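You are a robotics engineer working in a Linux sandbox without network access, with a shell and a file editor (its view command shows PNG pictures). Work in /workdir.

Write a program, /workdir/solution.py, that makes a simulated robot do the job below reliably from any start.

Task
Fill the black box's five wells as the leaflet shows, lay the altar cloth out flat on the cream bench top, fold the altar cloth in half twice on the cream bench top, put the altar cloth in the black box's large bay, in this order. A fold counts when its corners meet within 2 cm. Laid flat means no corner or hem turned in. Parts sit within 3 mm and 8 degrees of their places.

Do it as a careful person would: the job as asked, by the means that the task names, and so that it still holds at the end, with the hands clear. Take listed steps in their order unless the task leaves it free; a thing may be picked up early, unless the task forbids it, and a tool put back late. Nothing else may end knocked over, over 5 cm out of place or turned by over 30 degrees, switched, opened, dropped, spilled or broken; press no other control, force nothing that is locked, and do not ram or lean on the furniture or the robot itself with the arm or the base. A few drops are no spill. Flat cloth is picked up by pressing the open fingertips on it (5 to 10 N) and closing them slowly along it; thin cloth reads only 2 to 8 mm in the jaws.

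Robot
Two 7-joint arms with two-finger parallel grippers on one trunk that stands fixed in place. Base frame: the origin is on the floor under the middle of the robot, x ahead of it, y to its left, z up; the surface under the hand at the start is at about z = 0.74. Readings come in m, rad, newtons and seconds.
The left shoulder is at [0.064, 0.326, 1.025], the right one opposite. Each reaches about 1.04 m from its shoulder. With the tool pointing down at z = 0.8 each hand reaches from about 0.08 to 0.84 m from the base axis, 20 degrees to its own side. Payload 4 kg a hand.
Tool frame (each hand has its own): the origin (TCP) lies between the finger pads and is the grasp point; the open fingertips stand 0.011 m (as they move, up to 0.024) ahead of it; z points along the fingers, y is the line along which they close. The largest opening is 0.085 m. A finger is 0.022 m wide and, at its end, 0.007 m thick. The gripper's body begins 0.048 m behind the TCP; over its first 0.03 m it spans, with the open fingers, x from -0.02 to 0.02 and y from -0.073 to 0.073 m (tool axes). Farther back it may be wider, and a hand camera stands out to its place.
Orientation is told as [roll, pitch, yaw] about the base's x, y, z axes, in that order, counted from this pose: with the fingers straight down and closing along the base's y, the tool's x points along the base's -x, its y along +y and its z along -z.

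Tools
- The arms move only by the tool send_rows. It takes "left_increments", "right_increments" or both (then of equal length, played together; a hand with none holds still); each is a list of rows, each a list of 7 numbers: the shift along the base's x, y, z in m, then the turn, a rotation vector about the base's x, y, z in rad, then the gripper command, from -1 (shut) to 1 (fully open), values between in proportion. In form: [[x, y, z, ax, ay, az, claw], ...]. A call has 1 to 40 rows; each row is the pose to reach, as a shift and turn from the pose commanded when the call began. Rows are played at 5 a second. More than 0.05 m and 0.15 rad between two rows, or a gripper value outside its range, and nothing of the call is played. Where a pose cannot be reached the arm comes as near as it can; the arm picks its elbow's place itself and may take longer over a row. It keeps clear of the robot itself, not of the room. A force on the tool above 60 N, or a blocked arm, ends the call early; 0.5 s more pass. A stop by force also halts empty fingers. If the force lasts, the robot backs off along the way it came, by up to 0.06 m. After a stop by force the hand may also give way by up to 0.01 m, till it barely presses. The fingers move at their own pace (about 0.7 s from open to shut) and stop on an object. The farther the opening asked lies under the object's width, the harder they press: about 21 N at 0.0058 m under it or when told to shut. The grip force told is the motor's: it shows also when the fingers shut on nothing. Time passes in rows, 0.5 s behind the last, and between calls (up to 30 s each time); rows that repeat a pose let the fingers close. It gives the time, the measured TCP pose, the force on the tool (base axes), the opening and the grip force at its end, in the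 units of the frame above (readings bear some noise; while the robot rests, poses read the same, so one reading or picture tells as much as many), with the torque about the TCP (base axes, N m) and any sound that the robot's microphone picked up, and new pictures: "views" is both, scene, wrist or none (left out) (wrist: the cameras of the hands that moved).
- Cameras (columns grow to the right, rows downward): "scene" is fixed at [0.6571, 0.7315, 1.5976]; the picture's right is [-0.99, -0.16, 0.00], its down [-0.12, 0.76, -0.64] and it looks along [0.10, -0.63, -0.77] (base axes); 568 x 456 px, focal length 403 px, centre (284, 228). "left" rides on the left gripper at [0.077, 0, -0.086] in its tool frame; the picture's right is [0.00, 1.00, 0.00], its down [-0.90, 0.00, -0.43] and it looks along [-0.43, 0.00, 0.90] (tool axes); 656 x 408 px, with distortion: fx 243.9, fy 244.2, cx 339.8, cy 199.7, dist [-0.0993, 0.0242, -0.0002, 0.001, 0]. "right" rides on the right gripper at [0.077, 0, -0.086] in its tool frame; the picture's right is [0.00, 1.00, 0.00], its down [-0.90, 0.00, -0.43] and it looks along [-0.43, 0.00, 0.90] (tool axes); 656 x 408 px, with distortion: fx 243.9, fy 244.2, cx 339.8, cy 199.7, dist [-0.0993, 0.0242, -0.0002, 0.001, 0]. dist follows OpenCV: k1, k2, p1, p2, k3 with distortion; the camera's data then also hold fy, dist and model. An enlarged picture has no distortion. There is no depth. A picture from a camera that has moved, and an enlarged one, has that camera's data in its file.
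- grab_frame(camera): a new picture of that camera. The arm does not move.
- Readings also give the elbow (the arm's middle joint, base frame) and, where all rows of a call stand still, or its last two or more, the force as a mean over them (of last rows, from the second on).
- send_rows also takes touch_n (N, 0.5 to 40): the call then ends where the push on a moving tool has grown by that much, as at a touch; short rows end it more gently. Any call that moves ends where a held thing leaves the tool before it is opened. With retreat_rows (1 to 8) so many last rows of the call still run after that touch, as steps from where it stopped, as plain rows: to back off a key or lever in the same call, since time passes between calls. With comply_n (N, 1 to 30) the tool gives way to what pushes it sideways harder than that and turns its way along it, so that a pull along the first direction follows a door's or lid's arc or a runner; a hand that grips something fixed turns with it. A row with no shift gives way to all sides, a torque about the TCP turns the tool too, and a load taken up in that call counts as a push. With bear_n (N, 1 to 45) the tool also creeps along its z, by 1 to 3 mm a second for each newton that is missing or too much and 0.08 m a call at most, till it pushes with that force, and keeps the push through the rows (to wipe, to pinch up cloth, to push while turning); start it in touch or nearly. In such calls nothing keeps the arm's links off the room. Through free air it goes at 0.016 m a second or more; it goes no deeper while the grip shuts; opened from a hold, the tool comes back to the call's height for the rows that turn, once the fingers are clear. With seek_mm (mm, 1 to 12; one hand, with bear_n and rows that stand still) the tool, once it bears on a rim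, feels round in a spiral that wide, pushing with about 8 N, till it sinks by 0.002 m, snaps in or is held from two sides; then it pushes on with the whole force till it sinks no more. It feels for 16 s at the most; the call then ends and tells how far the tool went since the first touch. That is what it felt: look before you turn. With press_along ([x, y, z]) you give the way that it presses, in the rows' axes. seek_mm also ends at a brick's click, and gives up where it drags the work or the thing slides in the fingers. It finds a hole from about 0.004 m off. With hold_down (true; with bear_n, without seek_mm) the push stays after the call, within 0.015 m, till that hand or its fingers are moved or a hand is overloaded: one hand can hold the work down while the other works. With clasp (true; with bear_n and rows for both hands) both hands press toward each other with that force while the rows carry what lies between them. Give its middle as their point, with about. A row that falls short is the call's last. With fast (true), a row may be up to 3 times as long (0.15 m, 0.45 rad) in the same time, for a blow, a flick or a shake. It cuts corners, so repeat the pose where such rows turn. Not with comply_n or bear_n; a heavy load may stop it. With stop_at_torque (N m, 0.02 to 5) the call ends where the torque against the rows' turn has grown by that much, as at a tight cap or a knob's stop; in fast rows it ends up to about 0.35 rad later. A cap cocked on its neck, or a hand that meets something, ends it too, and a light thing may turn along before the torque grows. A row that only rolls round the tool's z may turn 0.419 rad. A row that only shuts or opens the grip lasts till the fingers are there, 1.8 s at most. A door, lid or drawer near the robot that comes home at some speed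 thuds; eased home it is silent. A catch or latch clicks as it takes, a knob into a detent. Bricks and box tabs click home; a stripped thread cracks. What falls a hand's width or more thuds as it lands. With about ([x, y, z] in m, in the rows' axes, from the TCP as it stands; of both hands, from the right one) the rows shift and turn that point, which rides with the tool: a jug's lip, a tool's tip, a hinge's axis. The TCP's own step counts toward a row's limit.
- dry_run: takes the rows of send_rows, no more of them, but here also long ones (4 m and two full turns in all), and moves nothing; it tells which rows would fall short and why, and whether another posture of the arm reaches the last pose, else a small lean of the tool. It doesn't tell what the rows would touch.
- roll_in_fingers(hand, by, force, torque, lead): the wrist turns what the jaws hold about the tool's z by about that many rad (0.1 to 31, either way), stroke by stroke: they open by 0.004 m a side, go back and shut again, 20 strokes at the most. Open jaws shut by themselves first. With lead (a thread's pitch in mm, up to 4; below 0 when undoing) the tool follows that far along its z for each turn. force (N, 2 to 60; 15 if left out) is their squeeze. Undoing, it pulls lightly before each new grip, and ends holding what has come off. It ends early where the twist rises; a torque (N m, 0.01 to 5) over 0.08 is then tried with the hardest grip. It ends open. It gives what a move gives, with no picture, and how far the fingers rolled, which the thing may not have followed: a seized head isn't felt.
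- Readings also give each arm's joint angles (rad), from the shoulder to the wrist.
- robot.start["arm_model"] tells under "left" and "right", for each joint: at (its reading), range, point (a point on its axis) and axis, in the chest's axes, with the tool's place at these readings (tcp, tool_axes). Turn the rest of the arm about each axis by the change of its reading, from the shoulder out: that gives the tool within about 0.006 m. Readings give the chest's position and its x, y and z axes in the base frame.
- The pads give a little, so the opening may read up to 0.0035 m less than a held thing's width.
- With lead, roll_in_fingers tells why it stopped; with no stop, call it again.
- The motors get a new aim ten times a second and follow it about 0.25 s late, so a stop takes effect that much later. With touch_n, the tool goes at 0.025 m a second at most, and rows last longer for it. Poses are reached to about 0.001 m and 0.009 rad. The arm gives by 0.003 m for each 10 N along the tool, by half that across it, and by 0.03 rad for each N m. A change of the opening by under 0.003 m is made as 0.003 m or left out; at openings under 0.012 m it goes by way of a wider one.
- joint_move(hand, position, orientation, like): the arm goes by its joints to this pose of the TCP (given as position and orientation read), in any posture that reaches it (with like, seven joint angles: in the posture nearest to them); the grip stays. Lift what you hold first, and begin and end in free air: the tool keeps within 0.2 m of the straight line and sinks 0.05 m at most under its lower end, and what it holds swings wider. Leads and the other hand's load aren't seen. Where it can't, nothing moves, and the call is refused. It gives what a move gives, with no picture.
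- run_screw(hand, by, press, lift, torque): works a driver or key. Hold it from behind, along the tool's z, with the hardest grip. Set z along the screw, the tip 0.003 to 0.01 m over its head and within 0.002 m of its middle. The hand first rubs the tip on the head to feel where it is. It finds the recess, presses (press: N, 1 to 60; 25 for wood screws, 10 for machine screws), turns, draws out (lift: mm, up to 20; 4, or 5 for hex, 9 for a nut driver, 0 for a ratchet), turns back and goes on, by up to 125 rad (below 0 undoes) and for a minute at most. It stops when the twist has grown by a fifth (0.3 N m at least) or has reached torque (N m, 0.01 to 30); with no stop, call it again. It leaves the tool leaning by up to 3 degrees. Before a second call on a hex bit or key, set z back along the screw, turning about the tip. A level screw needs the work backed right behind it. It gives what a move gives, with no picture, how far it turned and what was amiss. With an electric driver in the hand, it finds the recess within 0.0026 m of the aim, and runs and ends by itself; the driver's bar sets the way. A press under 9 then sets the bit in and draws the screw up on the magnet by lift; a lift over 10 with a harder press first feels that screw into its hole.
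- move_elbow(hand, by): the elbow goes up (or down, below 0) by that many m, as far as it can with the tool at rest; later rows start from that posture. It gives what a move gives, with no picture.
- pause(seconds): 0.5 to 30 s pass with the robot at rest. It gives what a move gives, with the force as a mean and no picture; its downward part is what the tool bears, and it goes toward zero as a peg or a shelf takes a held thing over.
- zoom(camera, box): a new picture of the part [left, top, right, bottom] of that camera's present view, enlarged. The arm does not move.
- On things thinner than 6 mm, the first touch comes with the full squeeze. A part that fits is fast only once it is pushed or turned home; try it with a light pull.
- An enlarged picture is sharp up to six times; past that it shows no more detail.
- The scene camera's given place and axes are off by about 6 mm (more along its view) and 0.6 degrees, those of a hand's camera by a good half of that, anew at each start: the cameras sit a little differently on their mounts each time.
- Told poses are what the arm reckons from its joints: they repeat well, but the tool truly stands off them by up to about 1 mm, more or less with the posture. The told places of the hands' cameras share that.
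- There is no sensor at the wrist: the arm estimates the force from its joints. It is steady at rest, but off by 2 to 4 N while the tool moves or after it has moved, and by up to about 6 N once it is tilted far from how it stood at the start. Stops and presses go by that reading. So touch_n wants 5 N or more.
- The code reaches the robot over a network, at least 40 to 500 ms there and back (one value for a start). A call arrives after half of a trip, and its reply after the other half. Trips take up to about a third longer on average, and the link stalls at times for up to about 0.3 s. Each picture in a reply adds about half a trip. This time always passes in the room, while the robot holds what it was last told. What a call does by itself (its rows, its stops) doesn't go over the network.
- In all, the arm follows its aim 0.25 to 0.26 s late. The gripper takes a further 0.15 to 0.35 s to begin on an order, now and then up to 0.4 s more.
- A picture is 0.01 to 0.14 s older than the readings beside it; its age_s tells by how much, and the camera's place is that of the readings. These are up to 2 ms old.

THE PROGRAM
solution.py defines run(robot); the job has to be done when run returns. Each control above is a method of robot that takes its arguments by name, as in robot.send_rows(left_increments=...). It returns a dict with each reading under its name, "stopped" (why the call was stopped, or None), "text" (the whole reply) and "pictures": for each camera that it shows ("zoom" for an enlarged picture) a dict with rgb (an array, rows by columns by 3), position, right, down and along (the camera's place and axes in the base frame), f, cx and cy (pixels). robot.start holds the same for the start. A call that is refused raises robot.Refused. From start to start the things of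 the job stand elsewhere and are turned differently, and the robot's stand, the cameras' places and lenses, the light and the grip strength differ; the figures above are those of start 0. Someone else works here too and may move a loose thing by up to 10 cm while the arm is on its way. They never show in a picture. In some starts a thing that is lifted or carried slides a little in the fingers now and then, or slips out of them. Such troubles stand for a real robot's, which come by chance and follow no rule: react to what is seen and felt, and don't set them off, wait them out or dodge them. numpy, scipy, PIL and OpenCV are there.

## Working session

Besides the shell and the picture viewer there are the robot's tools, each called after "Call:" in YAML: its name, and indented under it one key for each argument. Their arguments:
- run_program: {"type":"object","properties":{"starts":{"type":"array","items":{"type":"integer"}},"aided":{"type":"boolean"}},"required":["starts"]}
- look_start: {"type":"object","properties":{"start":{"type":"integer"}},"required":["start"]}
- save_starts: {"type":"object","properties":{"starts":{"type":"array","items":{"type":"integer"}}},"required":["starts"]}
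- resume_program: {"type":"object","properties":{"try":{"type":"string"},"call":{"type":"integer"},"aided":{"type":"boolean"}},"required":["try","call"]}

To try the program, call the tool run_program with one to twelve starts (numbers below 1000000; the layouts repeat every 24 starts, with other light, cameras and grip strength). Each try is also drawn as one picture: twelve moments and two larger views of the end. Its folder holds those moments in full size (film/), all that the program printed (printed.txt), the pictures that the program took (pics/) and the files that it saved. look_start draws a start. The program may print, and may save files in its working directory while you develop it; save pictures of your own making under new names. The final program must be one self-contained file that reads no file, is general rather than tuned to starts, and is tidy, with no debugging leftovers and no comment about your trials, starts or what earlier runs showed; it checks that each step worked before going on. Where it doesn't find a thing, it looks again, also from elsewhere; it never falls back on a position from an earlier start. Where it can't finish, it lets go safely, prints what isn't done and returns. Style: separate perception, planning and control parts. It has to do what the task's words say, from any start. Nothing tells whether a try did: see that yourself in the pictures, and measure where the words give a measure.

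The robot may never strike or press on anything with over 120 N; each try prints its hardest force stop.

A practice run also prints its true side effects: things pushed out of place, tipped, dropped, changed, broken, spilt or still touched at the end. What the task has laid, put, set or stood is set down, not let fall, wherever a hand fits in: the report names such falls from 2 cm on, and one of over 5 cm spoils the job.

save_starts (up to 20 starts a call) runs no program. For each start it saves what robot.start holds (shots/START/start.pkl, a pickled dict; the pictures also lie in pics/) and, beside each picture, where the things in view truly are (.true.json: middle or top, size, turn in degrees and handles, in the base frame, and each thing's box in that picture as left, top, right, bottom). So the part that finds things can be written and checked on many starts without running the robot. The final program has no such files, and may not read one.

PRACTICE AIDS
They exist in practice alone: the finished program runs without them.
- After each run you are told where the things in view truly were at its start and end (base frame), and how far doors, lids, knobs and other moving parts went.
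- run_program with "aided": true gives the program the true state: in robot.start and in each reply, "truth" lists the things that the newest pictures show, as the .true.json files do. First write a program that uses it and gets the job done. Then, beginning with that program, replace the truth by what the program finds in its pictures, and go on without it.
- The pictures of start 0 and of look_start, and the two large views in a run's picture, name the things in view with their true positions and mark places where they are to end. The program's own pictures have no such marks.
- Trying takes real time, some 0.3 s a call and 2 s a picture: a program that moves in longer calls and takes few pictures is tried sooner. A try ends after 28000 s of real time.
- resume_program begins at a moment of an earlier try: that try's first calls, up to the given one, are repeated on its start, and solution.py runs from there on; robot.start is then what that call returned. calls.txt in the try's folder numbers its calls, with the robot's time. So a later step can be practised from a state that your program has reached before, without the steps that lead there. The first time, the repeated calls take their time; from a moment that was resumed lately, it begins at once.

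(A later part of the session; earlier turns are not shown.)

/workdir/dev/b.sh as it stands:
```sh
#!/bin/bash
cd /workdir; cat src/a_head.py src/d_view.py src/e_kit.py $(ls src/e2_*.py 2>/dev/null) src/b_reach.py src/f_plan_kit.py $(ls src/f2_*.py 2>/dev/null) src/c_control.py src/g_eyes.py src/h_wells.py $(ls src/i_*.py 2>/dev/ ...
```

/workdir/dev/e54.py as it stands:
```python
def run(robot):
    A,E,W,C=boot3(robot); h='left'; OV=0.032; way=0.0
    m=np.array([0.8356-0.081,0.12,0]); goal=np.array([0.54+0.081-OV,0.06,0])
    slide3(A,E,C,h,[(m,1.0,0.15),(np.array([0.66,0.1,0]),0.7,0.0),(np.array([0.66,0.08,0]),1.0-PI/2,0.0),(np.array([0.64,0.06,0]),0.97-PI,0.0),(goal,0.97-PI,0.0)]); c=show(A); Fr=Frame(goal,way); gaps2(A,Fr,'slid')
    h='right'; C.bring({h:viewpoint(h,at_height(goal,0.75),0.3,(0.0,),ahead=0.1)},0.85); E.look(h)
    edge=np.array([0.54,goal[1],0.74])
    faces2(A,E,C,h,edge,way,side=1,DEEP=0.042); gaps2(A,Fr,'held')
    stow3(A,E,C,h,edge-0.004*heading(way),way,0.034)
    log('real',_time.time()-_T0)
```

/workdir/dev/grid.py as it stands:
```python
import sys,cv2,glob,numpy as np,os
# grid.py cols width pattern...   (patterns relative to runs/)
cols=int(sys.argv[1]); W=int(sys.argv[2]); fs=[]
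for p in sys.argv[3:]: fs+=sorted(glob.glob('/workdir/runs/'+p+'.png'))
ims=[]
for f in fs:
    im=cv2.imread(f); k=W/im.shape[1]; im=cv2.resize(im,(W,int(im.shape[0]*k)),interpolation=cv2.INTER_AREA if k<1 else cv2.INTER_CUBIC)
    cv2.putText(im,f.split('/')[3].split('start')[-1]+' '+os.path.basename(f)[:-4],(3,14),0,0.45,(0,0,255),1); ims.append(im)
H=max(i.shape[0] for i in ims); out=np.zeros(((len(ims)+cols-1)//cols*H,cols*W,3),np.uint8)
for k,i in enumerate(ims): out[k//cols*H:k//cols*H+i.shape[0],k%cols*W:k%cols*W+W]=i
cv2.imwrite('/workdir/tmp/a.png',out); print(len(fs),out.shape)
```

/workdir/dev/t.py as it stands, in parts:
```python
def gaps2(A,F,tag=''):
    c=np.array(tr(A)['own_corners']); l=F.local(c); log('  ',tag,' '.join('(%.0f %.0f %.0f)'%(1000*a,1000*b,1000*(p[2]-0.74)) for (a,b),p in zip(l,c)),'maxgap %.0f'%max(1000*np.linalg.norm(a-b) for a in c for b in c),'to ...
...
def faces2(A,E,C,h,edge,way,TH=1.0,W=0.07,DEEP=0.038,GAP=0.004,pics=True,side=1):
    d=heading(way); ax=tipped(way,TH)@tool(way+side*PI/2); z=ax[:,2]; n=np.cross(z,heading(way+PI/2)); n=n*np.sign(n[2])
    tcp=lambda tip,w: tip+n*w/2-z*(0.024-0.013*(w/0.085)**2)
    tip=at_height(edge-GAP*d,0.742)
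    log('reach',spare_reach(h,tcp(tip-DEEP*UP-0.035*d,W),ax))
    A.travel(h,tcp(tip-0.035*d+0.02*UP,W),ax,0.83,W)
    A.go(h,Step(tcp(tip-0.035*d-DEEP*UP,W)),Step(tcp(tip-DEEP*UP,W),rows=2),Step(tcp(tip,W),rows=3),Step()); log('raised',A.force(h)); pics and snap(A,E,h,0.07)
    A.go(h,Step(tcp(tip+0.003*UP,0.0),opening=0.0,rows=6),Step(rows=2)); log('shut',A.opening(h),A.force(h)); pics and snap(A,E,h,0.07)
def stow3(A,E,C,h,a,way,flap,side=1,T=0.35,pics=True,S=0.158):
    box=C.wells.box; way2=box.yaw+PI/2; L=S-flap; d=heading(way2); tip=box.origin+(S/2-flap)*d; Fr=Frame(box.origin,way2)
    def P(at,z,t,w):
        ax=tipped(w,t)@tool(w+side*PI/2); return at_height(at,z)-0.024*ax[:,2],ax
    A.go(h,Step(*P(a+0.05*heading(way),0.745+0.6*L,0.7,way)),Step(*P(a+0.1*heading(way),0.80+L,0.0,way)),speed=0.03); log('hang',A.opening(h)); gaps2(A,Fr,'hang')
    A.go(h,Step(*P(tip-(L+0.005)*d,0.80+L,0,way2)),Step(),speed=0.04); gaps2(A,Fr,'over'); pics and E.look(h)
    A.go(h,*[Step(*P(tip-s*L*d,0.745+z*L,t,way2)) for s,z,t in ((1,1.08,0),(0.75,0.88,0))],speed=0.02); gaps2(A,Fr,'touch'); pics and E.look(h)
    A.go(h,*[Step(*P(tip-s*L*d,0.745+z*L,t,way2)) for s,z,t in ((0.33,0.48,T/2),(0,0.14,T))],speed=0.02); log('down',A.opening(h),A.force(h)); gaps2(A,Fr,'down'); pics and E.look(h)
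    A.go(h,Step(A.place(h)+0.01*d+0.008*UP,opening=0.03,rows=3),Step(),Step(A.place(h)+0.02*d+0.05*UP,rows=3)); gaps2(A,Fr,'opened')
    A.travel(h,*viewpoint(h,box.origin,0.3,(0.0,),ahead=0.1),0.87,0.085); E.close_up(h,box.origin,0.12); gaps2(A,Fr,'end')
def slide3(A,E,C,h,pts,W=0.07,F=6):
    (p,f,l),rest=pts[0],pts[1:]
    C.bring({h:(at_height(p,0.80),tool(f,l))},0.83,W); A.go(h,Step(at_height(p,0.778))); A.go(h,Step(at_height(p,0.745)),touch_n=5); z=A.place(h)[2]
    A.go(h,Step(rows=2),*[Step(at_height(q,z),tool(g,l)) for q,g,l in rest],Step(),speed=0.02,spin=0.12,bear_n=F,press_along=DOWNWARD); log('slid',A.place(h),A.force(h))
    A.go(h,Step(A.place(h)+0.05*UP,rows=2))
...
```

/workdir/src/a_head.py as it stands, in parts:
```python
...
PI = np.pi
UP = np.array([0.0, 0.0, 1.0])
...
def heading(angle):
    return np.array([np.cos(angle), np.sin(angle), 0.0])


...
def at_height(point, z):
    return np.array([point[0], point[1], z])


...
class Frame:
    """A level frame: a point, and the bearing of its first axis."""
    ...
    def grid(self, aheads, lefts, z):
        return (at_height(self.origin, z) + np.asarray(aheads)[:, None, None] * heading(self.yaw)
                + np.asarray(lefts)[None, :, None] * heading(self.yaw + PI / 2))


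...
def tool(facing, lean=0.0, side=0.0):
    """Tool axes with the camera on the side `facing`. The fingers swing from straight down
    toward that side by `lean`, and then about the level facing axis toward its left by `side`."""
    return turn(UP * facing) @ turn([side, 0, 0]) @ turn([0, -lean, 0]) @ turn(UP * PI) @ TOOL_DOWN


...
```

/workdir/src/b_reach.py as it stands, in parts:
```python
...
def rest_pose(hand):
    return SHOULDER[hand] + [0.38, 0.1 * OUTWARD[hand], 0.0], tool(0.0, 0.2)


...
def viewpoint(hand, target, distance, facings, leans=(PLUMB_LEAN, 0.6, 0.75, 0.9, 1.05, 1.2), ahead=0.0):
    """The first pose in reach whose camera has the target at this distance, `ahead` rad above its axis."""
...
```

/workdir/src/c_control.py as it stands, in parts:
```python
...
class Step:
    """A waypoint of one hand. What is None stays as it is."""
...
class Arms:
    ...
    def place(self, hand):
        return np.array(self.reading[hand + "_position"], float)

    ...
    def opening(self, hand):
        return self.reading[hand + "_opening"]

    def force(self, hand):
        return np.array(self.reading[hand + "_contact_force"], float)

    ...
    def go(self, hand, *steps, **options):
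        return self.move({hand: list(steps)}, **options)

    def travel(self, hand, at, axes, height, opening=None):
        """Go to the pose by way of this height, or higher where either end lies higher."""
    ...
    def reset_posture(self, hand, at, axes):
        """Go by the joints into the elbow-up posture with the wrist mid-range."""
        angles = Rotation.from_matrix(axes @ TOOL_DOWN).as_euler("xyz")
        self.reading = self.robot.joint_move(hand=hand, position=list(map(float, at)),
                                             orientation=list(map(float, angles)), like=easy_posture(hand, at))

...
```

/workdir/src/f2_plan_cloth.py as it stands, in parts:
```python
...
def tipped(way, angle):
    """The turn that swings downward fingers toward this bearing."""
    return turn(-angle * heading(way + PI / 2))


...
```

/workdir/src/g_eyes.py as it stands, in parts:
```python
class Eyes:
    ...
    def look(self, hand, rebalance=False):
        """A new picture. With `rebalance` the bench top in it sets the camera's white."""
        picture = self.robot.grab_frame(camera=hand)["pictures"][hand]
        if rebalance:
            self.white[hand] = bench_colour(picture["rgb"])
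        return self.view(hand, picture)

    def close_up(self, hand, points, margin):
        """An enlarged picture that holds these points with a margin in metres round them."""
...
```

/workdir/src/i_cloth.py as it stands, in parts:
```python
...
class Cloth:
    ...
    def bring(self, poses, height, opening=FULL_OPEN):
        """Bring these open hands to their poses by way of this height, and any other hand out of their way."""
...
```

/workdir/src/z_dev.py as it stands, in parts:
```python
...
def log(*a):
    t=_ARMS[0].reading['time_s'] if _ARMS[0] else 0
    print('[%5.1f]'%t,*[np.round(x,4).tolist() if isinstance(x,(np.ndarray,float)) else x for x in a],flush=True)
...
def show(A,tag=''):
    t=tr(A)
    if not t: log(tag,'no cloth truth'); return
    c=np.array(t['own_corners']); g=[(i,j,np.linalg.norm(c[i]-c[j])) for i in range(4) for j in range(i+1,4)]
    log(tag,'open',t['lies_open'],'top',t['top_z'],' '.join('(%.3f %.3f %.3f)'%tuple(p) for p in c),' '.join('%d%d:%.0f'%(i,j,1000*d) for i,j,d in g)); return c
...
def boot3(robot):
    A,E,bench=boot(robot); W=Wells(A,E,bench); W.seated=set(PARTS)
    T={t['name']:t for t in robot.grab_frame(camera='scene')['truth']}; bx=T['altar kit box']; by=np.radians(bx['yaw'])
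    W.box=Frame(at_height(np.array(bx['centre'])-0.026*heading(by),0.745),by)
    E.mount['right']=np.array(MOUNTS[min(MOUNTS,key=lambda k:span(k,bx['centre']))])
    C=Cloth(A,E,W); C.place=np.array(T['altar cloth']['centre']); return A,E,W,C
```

```bash
cd /workdir; sed -i "s/    m=np.array(\[0.8356/    A.reset_posture(h,*rest_pose(h)); log(A.reading['left_joint angles'])\n    m=np.array([0.8356/" dev/e54.py; sed -i "s/    log('real'/    log(A.reading['right_joint angles']); r=robot.dry_run(right_increments=[[-0.3,0,0,0,0,0,1],[0.3,0,0,0,0,0,1]]); log(r)\n    log('real'/" dev/e54.py; cat dev/x2.py dev/e54.py > dev/t.py; dev/b.sh t; cat > dev/last.sh <<'EOF'
#!/bin/bash
# last.sh N cols width : the last N wrist pictures of the newest run
cd /workdir; r=$(ls runs | tail -1); python3 dev/grid.py ${2:-3} ${3:-600} $(ls runs/$r/pics/*.png | grep -v scene | tail -$1 | sed 's#runs/##; s#.png##')
EOF
chmod +x dev/last.sh
```

```text
(no output)
```

Call:
resume_program:
  try: "065_start3"
  call: 149
  aided: true

```text
start 3: the program ran to its end; ended at 340 s after 27 calls; force stops 0; side effects: none; picture: runs/068_start3/film.png
truly, at the start (base frame, m): altar kit box middle [0.769, -0.378, 0.757], turned -93.0 degrees; votive candle middle [0.592, -0.322, 0.769], turned -90.0 degrees; moon oil bottle middle [0.654, -0.118, 0.779], turned -130.0 degrees; rose salt jar middle [0.582, -0.438, 0.771], turned -107.0 degrees; jade point middle [0.616, -0.261, 0.776], turned -88.0 degrees; incense tube middle [0.617, -0.381, 0.772], turned -115.0 degrees; altar cloth middle [0.727, 0.349, 0.761], its own corners [[0.628, 0.423, 0.742], [0.646, 0.276, 0.741], [0.698, 0.228, 0.741], [0.849, 0.38, 0.741]], 33% lying open; cream bench top top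 [0.9, 0.05, 0.74], turned -180.0 degrees; black box's large bay top [0.77, -0.352, 0.744], turned 177.0 degrees
truly, at the end (base frame, m): altar kit box middle [0.769, -0.377, 0.757], turned -93.0 degrees; votive candle middle [0.844, -0.486, 0.781], turned -90.0 degrees; moon oil bottle middle [0.802, -0.483, 0.791], turned -128.0 degrees; rose salt jar middle [0.761, -0.481, 0.783], turned -107.0 degrees; jade point middle [0.721, -0.479, 0.788], turned -63.0 degrees; incense tube middle [0.681, -0.477, 0.784], turned -115.0 degrees; altar cloth middle [0.788, -0.35, 0.748], its own corners [[0.863, -0.428, 0.745], [0.767, -0.33, 0.76], [0.86, -0.429, 0.748], [0.863, -0.429, 0.746]], 27% lying open; cream bench top top [0.9, 0.05, 0.74], turned -180.0 degrees; black box's large bay top [0.771, -0.351, 0.744], turned 177.0 degrees; leaflet middle [1.053, -0.12, 0.873], turned -78.0 degrees
9 202) maxgap 98 top 0.951
[328.9]    over (-42 -57 201) (-138 -29 194) (-69 -73 209) (-49 -63 203) maxgap 100 top 0.954
[330.9]    touch (-1 -50 130) (-95 -50 131) (-22 -66 137) (-3 -50 130) maxgap 94 top 0.883
[333.4] down 0.0039 [1.2, 0.3, 1.1]
[333.4]    down (60 -69 48) (-12 3 34) (52 -73 52) (59 -70 50) maxgap 103 top 0.793
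[335.9]    opened (97 -72 5) (-4 21 20) (94 -73 8) (97 -73 6) maxgap 139 top 0.763
[339.3]    end (97 -72 5) (-4 21 20) (94 -73 8) (97 -73 6) maxgap 139 top 0.763
[339.3] [-0.213, 0.635, -0.283, 1.471, 0.272, 0.621, -0.169]
[339.3] {'stopped': None, 'text': 'right hand would fall short: row 2 (row 2: joint 4 at its end (1 is at the shoulder); short by 0.102 m and 0.0 rad; no clear posture reaches the last pose from here)', 'right hand would fall short': 'row 2 (row 2: joint 4 at its end (1 is at the shoulder); short by 0.102 m and 0.0 rad; no clear posture reaches the last pose from here)', 'truth': [{'name': 'altar kit box', 'centre': [0.769, -0.377, 0.757], 'size': [0.266, 0.214, 0.034], 'yaw': -93.0, 'tilt': 0, 'foot_top_z': [0.74, 0.774]}, {'name': 'votive candle', 'centre': [0.844, -0.486, 0.781], 'size': [0.032, 0.032, 0.058], 'yaw': -90.0, 'tilt': 0, 'foot_top_z': [0.752, 0.81]}, {'name': 'moon oil bottle', 'centre': [0.802, -0.483, 0.791], 'size': [0.026, 0.026, 0.078], 'yaw': -128.0, 'tilt': 0, 'foot_top_z': [0.752, 0.83]}, {'name': 'rose salt jar', 'centre': [0.761, -0.481, 0.783], 'size': [0.03, 0.03, 0.062], 'yaw': -107.0, 'tilt': 0, 'foot_top_z': [0.752, 0.814]}, {'name': 'jade point', 'centre': [0.721, -0.479, 0.788], 'size': [0.024, 0.028, 0.072], 'yaw': -63.0, 'tilt': 0, 'foot_top_z': [0.752, 0.824]}, {'name': 'incense tube', 'centre': [0.681, -0.477, 0.784], 'size': [0.026, 0.026, 0.065], 'yaw': -115.0, 'tilt': 0, 'foot_top_z': [0.752, 0.817]}, {'name': 'altar cloth', 'centre': [0.788, -0.35, 0.748], 'corners': [[0.863, -0.429, 0.746], [0.87, -0.274, 0.75], [0.713, -0.266, 0.749], [0.705, -0.421, 0.747]], 'top_z': 0.763, 'own_corners': [[0.863, -0.428, 0.745], [0.767, -0.33, 0.76], [0.86, -0.429, 0.748], [0.863, -0.429, 0.746]], 'lies_open': 0.27}, {'name':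 'cream bench top', 'top': [0.9, 0.05, 0.74], 'size': [0.7, 1.38], 'yaw': -180.0}, {'name': "black box's large bay", 'top': [0.771, -0.351, 0.744], 'size': [0.204, 0.204], 'yaw': 177.0}, {'name': 'leaflet', 'centre': [1.053, -0.12, 0.873], 'size': [0.42, 0.193, 0.265], 'yaw': -78.0, 'tilt': 0, 'foot_top_z': [0.74, 1.005]}], 'pictures': {}}
[339.3] real 216.8304
```

```bash
cd /workdir; dev/last.sh 7 4 480
```

```text
7 (602, 1920, 3)
```

View /workdir/tmp/a.png

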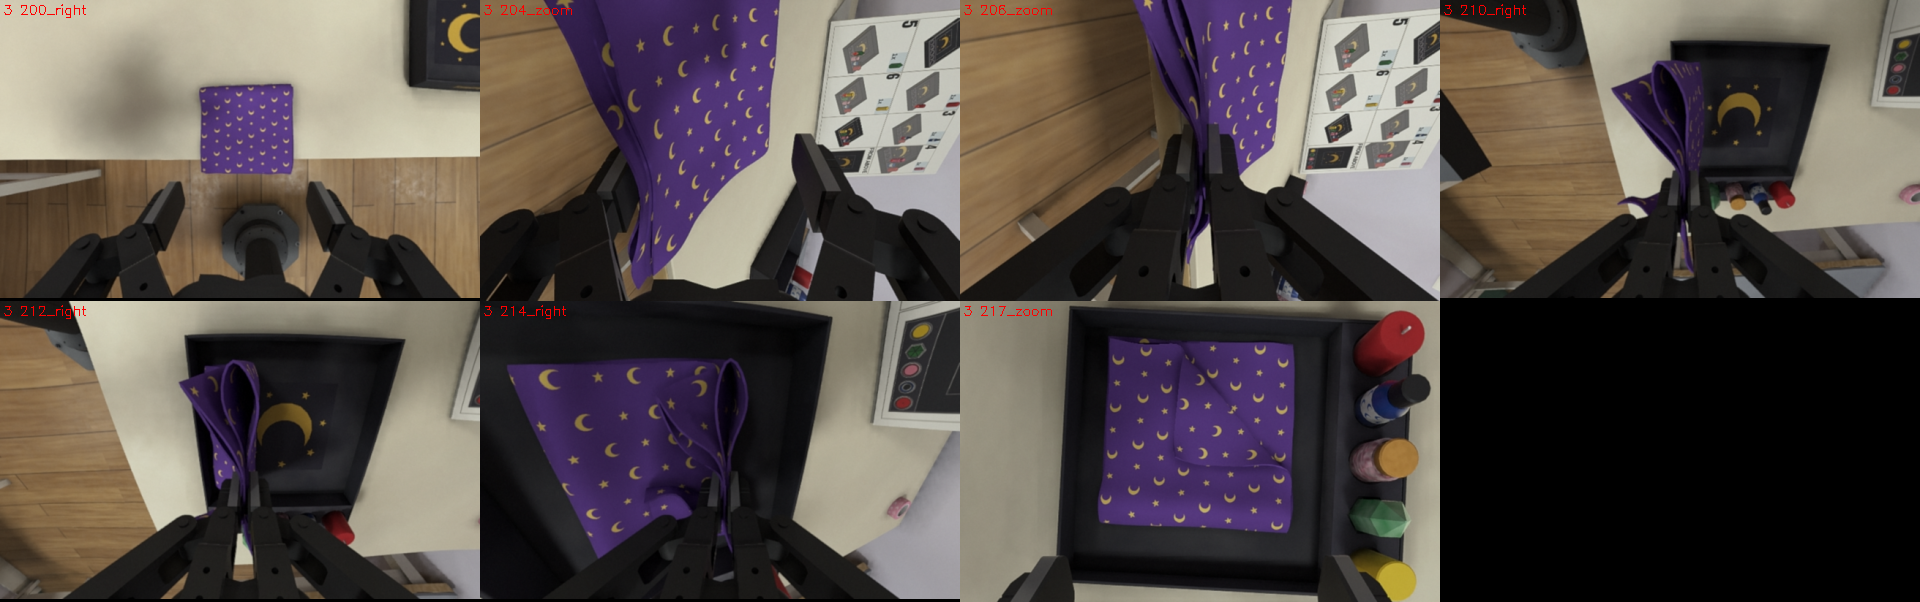

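```bash
cd /workdir; python3 - <<'EOF'
s=open('dev/x2.py').read()
s=s.replace("def stow3(A,E,C,h,a,way,flap,side=1,T=0.35,pics=True,S=0.158):\n    box=C.wells.box; way2=box.yaw+PI/2; L=S-flap; d=heading(way2); tip=box.origin+(S/2-flap)*d;","def stow3(A,E,C,h,a,way,flap,side=1,T=0.35,pics=True,S=0.158,off=0.0,back=0.0):\n    box=C.wells.box; way2=box.yaw+PI/2; L=S-flap; d=heading(way2); tip=box.origin+(S/2-flap-back)*d+off*heading(way2+PI/2);")
open('dev/x2.py','w').write(s)
EOF
cat > dev/e54.py <<'EOF'
def run(robot):
    A,E,W,C=boot3(robot); h='left'; OV=0.027; way=0.0; OFF=0.037
    A.reset_posture(h,*rest_pose(h))
    m=np.array([0.8356-0.081,0.12,0]); goal=np.array([0.54+0.079-OV,0.03,0])
    slide3(A,E,C,h,[(m,-0.8,0.15),(np.array([0.66,0.08,0]),-0.4,0.0),(np.array([0.65,0.05,0]),-0.77+PI/2,0.0),(goal,-0.77+PI/2,0.0)]); c=show(A); Fr=Frame(goal,way); gaps2(A,Fr,'slid')
    h='right'; C.bring({h:viewpoint(h,at_height(goal,0.75),0.3,(0.0,),ahead=0.1)},0.85); E.look(h)
    edge=np.array([0.54,goal[1]+OFF,0.74])
    faces2(A,E,C,h,edge,way,side=1,DEEP=0.04); gaps2(A,Fr,'held')
    stow3(A,E,C,h,edge-0.004*heading(way),way,0.028,off=OFF,back=0.008)
    log('real',_time.time()-_T0)
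EOF
cat dev/x2.py dev/e54.py > dev/t.py; dev/b.sh t
```

```text
(no output)
```

Call:
resume_program:
  try: "065_start3"
  call: 149
  aided: true

```text
start 3: the program ran to its end; ended at 336 s after 26 calls; force stops 0; side effects: none; picture: runs/069_start3/film.png
truly, at the start (base frame, m): altar kit box middle [0.769, -0.378, 0.757], turned -93.0 degrees; votive candle middle [0.592, -0.322, 0.769], turned -90.0 degrees; moon oil bottle middle [0.654, -0.118, 0.779], turned -130.0 degrees; rose salt jar middle [0.582, -0.438, 0.771], turned -107.0 degrees; jade point middle [0.616, -0.261, 0.776], turned -88.0 degrees; incense tube middle [0.617, -0.381, 0.772], turned -115.0 degrees; altar cloth middle [0.727, 0.349, 0.761], its own corners [[0.628, 0.423, 0.742], [0.646, 0.276, 0.741], [0.698, 0.228, 0.741], [0.849, 0.38, 0.741]], 33% lying open; cream bench top top [0.9, 0.05, 0.74], turned -180.0 degrees; black box's large bay top [0.77, -0.352, 0.744], turned 177.0 degrees
truly, at the end (base frame, m): altar kit box middle [0.769, -0.377, 0.757], turned -93.0 degrees; votive candle middle [0.844, -0.486, 0.781], turned -90.0 degrees; moon oil bottle middle [0.802, -0.483, 0.791], turned -128.0 degrees; rose salt jar middle [0.761, -0.481, 0.783], turned -107.0 degrees; jade point middle [0.721, -0.479, 0.788], turned -63.0 degrees; incense tube middle [0.681, -0.477, 0.784], turned -115.0 degrees; altar cloth middle [0.782, -0.338, 0.755], its own corners [[0.877, -0.294, 0.745], [0.86, -0.293, 0.761], [0.876, -0.285, 0.748], [0.876, -0.293, 0.746]], 22% lying open; cream bench top top [0.9, 0.05, 0.74], turned -180.0 degrees; black box's large bay top [0.771, -0.351, 0.744], turned 177.0 degrees; leaflet middle [1.053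, -0.12, 0.873], turned -78.0 degrees
[301.8] slid [0.5915, 0.0309, 0.7598] [0.2, -0.8, 4.4]
[302.9]  open 0.25 top 0.757 (0.513 0.099 0.738) (0.514 0.106 0.730) (0.513 0.110 0.732) (0.513 0.102 0.736) 01:11 02:13 03:4 12:5 13:7 23:9
[302.9]    slid (-79 69 -2) (-78 76 -10) (-79 80 -8) (-79 72 -4) maxgap 13 top 0.757
[306.6] reach 0.1843
[314.7] raised [2.3, 1.1, -0.6]
[317.2] shut 0.0043 [3.5, -0.6, 4.1]
[317.2]    held (-76 68 31) (-78 76 20) (-80 78 24) (-77 71 28) maxgap 14 top 0.771
[322.4] hang 0.0039
[322.4]    hang (-152 440 215) (-162 448 210) (-159 451 214) (-154 443 214) maxgap 14 top 0.955
[325.6]    over (-83 69 220) (-93 77 215) (-90 80 220) (-85 71 219) maxgap 14 top 0.961
[327.9]    touch (-46 68 149) (-55 76 144) (-54 79 149) (-47 70 148) maxgap 14 top 0.889
[330.3] down 0.0043 [2.6, 0.6, 5.3]
[330.3]    down (42 67 57) (33 75 46) (31 79 53) (39 70 55) maxgap 17 top 0.799
[332.6]    opened (104 63 5) (86 63 21) (102 71 8) (102 63 6) maxgap 23 top 0.79
[336.1]    end (104 63 5) (86 63 21) (102 71 8) (102 63 6) maxgap 23 top 0.79
[336.1] real 198.2129
```

```bash
cd /workdir; dev/last.sh 7 4 480
```

```text
7 (602, 1920, 3)
```

View /workdir/tmp/a.png

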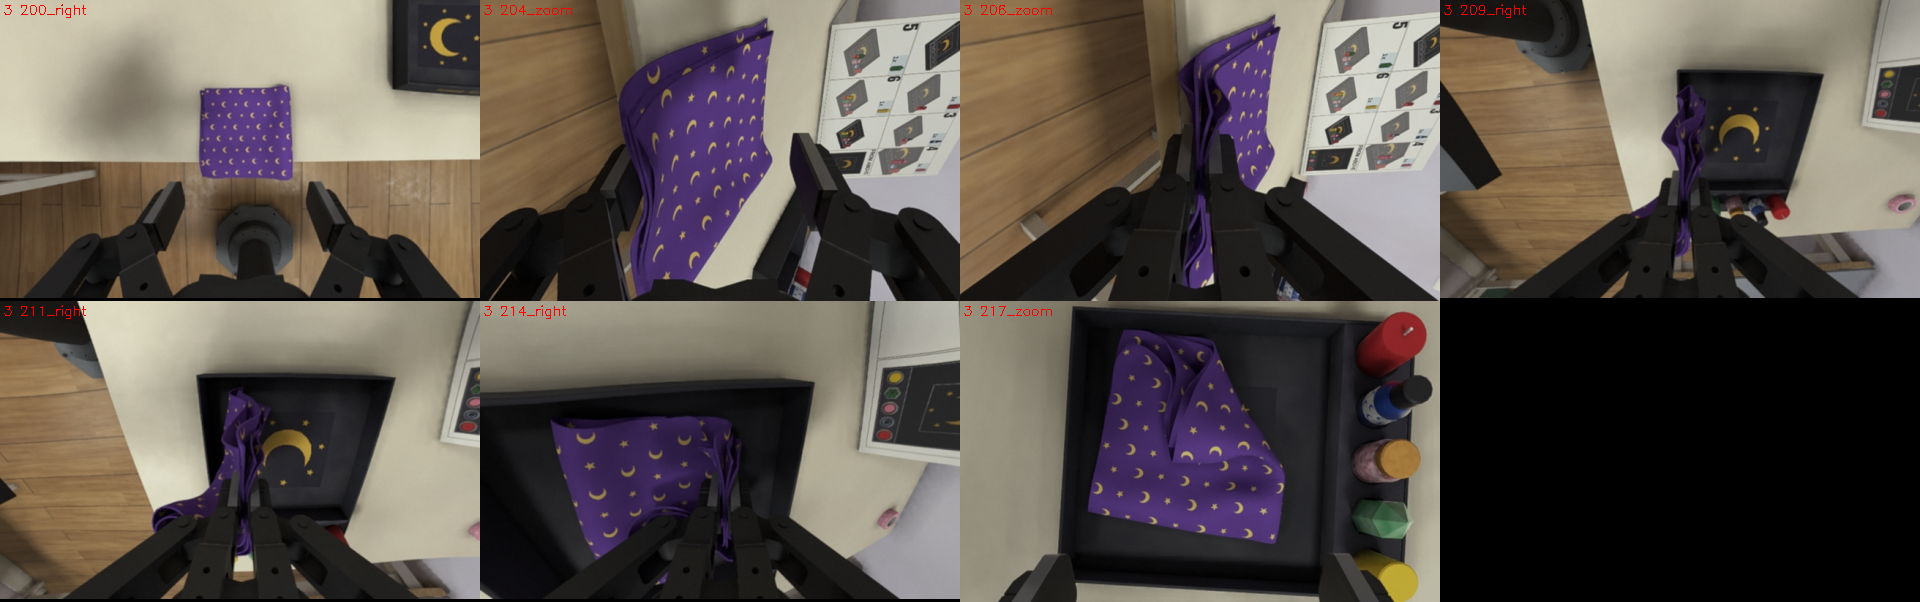

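```bash
cd /workdir; cat >> dev/x2.py <<'EOF'
def stow4(A,E,C,h,a,way,flap,side=1,T=0.3,pics=True,S=0.222,back=0.008,rel=PI/4):
    box=C.wells.box; way2=box.yaw+rel; L=S-flap; d=heading(way2); tip=box.origin+(S/2-flap-back)*d; Fr=Frame(box.origin,box.yaw+PI/2)
    def P(at,z,t,w):
        ax=tipped(w,t)@tool(w+side*PI/2); return at_height(at,z)-0.024*ax[:,2],ax
    A.go(h,Step(*P(a+0.06*heading(way),0.745+0.55*L,0.6,way)),Step(*P(a+0.13*heading(way),0.80+L,0.0,way)),speed=0.03); log('hang',A.opening(h)); gaps2(A,Fr,'hang'); pics and E.look(h)
    A.go(h,Step(*P(tip-(L+0.005)*d,0.80+L,0,way2)),Step(),speed=0.04); gaps2(A,Fr,'over'); pics and E.look(h)
    A.go(h,*[Step(*P(tip-s*L*d,0.745+z*L,t,way2)) for s,z,t in ((1,1.04,0),(0.85,0.92,0),(0.55,0.66,0))],speed=0.02); gaps2(A,Fr,'touch'); pics and E.look(h)
    A.go(h,*[Step(*P(tip-s*L*d,0.745+z*L,t,way2)) for s,z,t in ((0.25,0.36,T/2),(0,0.11,T))],speed=0.02); log('down',A.opening(h),A.force(h)); gaps2(A,Fr,'down'); pics and E.look(h)
    A.go(h,Step(A.place(h)+0.01*d+0.008*UP,opening=0.03,rows=3),Step(),Step(A.place(h)+0.01*d+0.05*UP,rows=3)); gaps2(A,Fr,'opened')
    A.travel(h,*viewpoint(h,box.origin,0.3,(0.0,),ahead=0.1),0.87,0.085); E.close_up(h,box.origin,0.12); gaps2(A,Fr,'end')
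EOF
cat > dev/e54.py <<'EOF'
def run(robot):
    A,E,W,C=boot3(robot); h='left'; OV=0.042; way=0.0
    A.reset_posture(h,*rest_pose(h))
    m=np.array([0.8356-0.081,0.12,0]); goal=np.array([0.54+0.111-OV,0.04,0])
    slide3(A,E,C,h,[(m,-1.3,0.15),(np.array([0.67,0.08,0]),-0.7,0.0),(np.array([0.66,0.05,0]),-1.27+0.75*PI,0.0),(goal,-1.27+0.75*PI,0.0)]); c=show(A); Fr=Frame(goal,way); gaps2(A,Fr,'slid')
    h='right'; C.bring({h:viewpoint(h,at_height(goal,0.75),0.3,(0.0,),ahead=0.1)},0.85); E.look(h)
    edge=np.array([0.54,c[:,1].mean(),0.74])
    faces2(A,E,C,h,edge,way,side=1,DEEP=0.044); gaps2(A,Fr,'held')
    stow4(A,E,C,h,edge-0.004*heading(way),way,0.036)
    log('real',_time.time()-_T0)
EOF
cat dev/x2.py dev/e54.py > dev/t.py; dev/b.sh t
```

```text
(no output)
```

Call:
resume_program:
  try: "065_start3"
  call: 149
  aided: true

```text
start 3: the program ran to its end; ended at 335 s after 27 calls; force stops 0; side effects: none; picture: runs/070_start3/film.png
truly, at the start (base frame, m): altar kit box middle [0.769, -0.378, 0.757], turned -93.0 degrees; votive candle middle [0.592, -0.322, 0.769], turned -90.0 degrees; moon oil bottle middle [0.654, -0.118, 0.779], turned -130.0 degrees; rose salt jar middle [0.582, -0.438, 0.771], turned -107.0 degrees; jade point middle [0.616, -0.261, 0.776], turned -88.0 degrees; incense tube middle [0.617, -0.381, 0.772], turned -115.0 degrees; altar cloth middle [0.727, 0.349, 0.761], its own corners [[0.628, 0.423, 0.742], [0.646, 0.276, 0.741], [0.698, 0.228, 0.741], [0.849, 0.38, 0.741]], 33% lying open; cream bench top top [0.9, 0.05, 0.74], turned -180.0 degrees; black box's large bay top [0.77, -0.352, 0.744], turned 177.0 degrees
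truly, at the end (base frame, m): altar kit box middle [0.769, -0.377, 0.757], turned -93.0 degrees; votive candle middle [0.844, -0.486, 0.781], turned -90.0 degrees; moon oil bottle middle [0.802, -0.483, 0.791], turned -128.0 degrees; rose salt jar middle [0.761, -0.481, 0.783], turned -107.0 degrees; jade point middle [0.721, -0.479, 0.788], turned -63.0 degrees; incense tube middle [0.681, -0.477, 0.784], turned -115.0 degrees; altar cloth middle [0.796, -0.377, 0.748], its own corners [[0.86, -0.459, 0.753], [0.859, -0.443, 0.753], [0.865, -0.45, 0.752], [0.86, -0.455, 0.753]], 26% lying open; cream bench top top [0.9, 0.05, 0.74], turned -180.0 degrees; black box's large bay top [0.771, -0.351, 0.744], turned 177.0 degrees; leaflet middle [1.053, -0.12, 0.873], turned -78.0 degrees
[302.4] slid [0.6078, 0.0401, 0.7604] [2.1, 0.1, 4.9]
[304.0]  open 0.28 top 0.758 (0.506 0.032 0.739) (0.507 0.036 0.720) (0.500 0.037 0.729) (0.504 0.032 0.737) 01:19 02:13 03:3 12:11 13:18 23:10
[304.0]    slid (-103 -8 -1) (-102 -4 -20) (-109 -3 -11) (-105 -8 -3) maxgap 19 top 0.758
[307.5] reach 0.1571
[314.4] raised [2.2, -0.6, -0.2]
[316.9] shut 0.0047 [4.2, -0.2, 6.6]
[316.9]    held (-101 -8 31) (-103 -4 29) (-106 -2 32) (-101 -7 30) maxgap 8 top 0.772
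[321.6] stop None ['right hand out of reach, approached as far as the arm can: row 11 (row 11: joint 4 at its end (1 is at the shoulder); short by 0.019 m and 0.07 rad)']
[321.6] hang 0.0039
[321.6]    hang (-135 375 261) (-138 380 264) (-138 381 267) (-136 376 261) maxgap 9 top 1.007
[324.9]    over (-90 83 281) (-87 91 285) (-85 91 288) (-89 86 282) maxgap 11 top 1.028
[327.7]    touch (-27 22 164) (-24 29 167) (-22 29 170) (-26 25 164) maxgap 10 top 0.91
[330.2] down 0.0043 [1.3, 0.9, 3.0]
[330.2]    down (39 -43 60) (41 -36 62) (42 -35 65) (40 -41 60) maxgap 10 top 0.805
[332.7]    opened (95 -103 13) (93 -87 13) (100 -94 12) (95 -99 13) maxgap 16 top 0.764
[335.0]    end (95 -103 13) (93 -87 13) (100 -94 12) (95 -99 13) maxgap 16 top 0.764
[335.0] real 206.6171
```

```bash
cd /workdir; dev/last.sh 8 4 480
```

```text
8 (602, 1920, 3)
```

View /workdir/tmp/a.png

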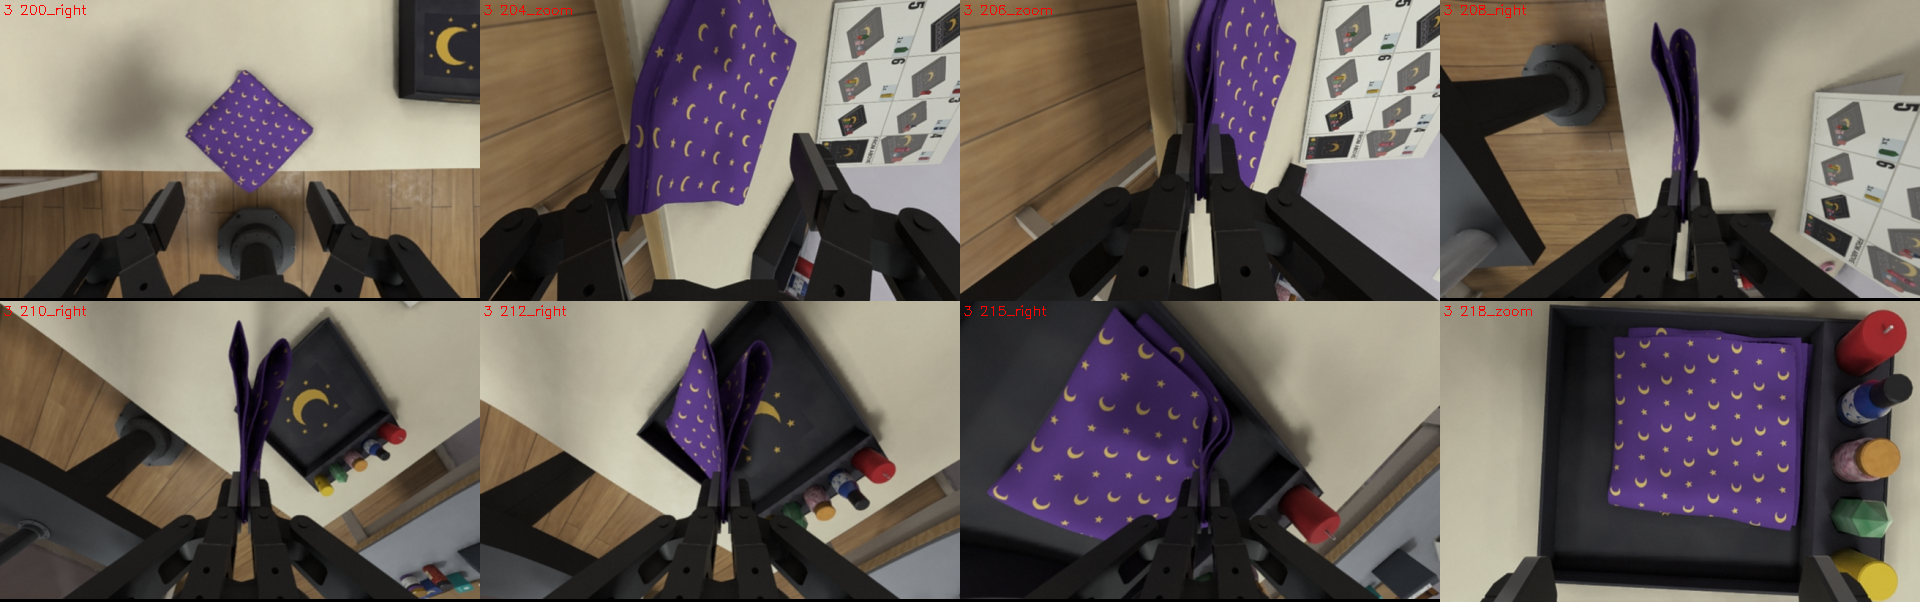

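```bash
cd /workdir; cat >> dev/x2.py <<'EOF'
def stow5(A,E,C,h,a,way,flap,side=1,T0=0.6,T=0.3,pics=True,S=0.222,back=0.012,rel=3*PI/4):
    box=C.wells.box; way2=box.yaw+rel; L=S-flap; d=heading(way2); tip=box.origin-(S/2-flap-back)*d; Fr=Frame(box.origin,box.yaw+PI/2)
    def P(at,z,t,w):
        ax=tipped(w,t)@tool(w+side*PI/2); return at_height(at,z)-0.024*ax[:,2],ax
    A.go(h,Step(*P(a+0.05*heading(way),0.745+0.55*L,0.75,way)),Step(*P(a+0.1*heading(way),0.795+L,T0,way)),speed=0.03); log('hang',A.opening(h)); gaps2(A,Fr,'hang')
    A.go(h,Step(*P(tip+(L-0.025)*d,0.795+L,T0,way2)),Step(),speed=0.04); gaps2(A,Fr,'over'); pics and E.look(h)
    A.go(h,*[Step(*P(tip+s*(L-0.02)*d,0.745+z*L,t,way2)) for s,z,t in ((0.97,1.0,T0),(0.85,0.88,T0),(0.55,0.62,T0))],speed=0.02); gaps2(A,Fr,'touch'); pics and E.look(h)
    A.go(h,*[Step(*P(tip+s*(L-0.02)*d,0.745+z*L,t,way2)) for s,z,t in ((0.25,0.33,(T0+T)/2),(0,0.1,T))],speed=0.02); log('down',A.opening(h),A.force(h)); gaps2(A,Fr,'down'); pics and E.look(h)
    A.go(h,Step(A.place(h)+0.008*UP,opening=0.025,rows=3),Step(),Step(A.place(h)+0.06*UP,rows=3)); gaps2(A,Fr,'opened')
    A.travel(h,*viewpoint(h,box.origin,0.3,(0.0,),ahead=0.1),0.87,0.085); E.close_up(h,box.origin,0.12); gaps2(A,Fr,'end')
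EOF
sed -i 's/stow4/stow5/' dev/e54.py; cat dev/x2.py dev/e54.py > dev/t.py; dev/b.sh t; grep -n "31[3-7]\.[0-9] s" runs/070_start3/calls.txt
```

```text
162:162 314.4 s send_rows
163:163 314.6 s zoom
164:164 316.9 s send_rows
165:165 317.1 s zoom
```

Call:
resume_program:
  try: "065_start3"
  call: 149
  aided: true

```text
start 3: the program ran to its end; ended at 337 s after 26 calls; force stops 0; side effects: none; picture: runs/071_start3/film.png
truly, at the start (base frame, m): altar kit box middle [0.769, -0.378, 0.757], turned -93.0 degrees; votive candle middle [0.592, -0.322, 0.769], turned -90.0 degrees; moon oil bottle middle [0.654, -0.118, 0.779], turned -130.0 degrees; rose salt jar middle [0.582, -0.438, 0.771], turned -107.0 degrees; jade point middle [0.616, -0.261, 0.776], turned -88.0 degrees; incense tube middle [0.617, -0.381, 0.772], turned -115.0 degrees; altar cloth middle [0.727, 0.349, 0.761], its own corners [[0.628, 0.423, 0.742], [0.646, 0.276, 0.741], [0.698, 0.228, 0.741], [0.849, 0.38, 0.741]], 33% lying open; cream bench top top [0.9, 0.05, 0.74], turned -180.0 degrees; black box's large bay top [0.77, -0.352, 0.744], turned 177.0 degrees
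truly, at the end (base frame, m): altar kit box middle [0.769, -0.377, 0.757], turned -93.0 degrees; votive candle middle [0.844, -0.486, 0.781], turned -90.0 degrees; moon oil bottle middle [0.802, -0.483, 0.791], turned -128.0 degrees; rose salt jar middle [0.761, -0.481, 0.783], turned -107.0 degrees; jade point middle [0.721, -0.479, 0.788], turned -63.0 degrees; incense tube middle [0.681, -0.477, 0.784], turned -115.0 degrees; altar cloth middle [0.758, -0.359, 0.748], its own corners [[0.691, -0.427, 0.753], [0.68, -0.434, 0.75], [0.679, -0.432, 0.752], [0.689, -0.427, 0.751]], 26% lying open; cream bench top top [0.9, 0.05, 0.74], turned -180.0 degrees; black box's large bay top [0.771, -0.351, 0.744], turned 177.0 degrees; leaflet middle [1.053, -0.12, 0.873], turned -78.0 degrees
[302.3] slid [0.6092, 0.0392, 0.7599] [0.9, 0.4, 6.3]
[303.4]  open 0.28 top 0.759 (0.505 0.031 0.740) (0.507 0.036 0.720) (0.500 0.037 0.729) (0.504 0.032 0.738) 01:21 02:13 03:2 12:11 13:19 23:11
[303.4]    slid (-104 -9 0) (-102 -4 -20) (-109 -3 -11) (-105 -8 -2) maxgap 21 top 0.759
[306.7] reach 0.1569
[313.5] raised [1.7, -0.8, 0.1]
[316.1] shut 0.0047 [5.7, -1.3, 6.3]
[316.1]    held (-101 -8 31) (-104 -3 29) (-107 -2 32) (-102 -7 31) maxgap 9 top 0.772
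[319.9] hang 0.0039
[319.9]    hang (-176 373 268) (-179 378 268) (-181 379 271) (-177 374 267) maxgap 8 top 1.011
[323.5]    over (58 54 272) (52 55 273) (51 55 276) (57 54 272) maxgap 8 top 1.016
[326.9]    touch (7 3 151) (1 4 151) (0 4 155) (5 3 151) maxgap 8 top 0.895
[329.4] down 0.0043 [1.3, 1.9, 4.7]
[329.4]    down (-49 -51 60) (-55 -51 62) (-55 -50 66) (-51 -51 60) maxgap 9 top 0.806
[331.8]    opened (-75 -80 13) (-86 -88 10) (-87 -86 12) (-77 -80 11) maxgap 13 top 0.763
[336.8]    end (-75 -80 13) (-86 -88 10) (-87 -86 12) (-77 -80 11) maxgap 13 top 0.763
[336.8] real 239.9458
```

```bash
cd /workdir; dev/last.sh 4 4 480
```

```text
4 (301, 1920, 3)
```

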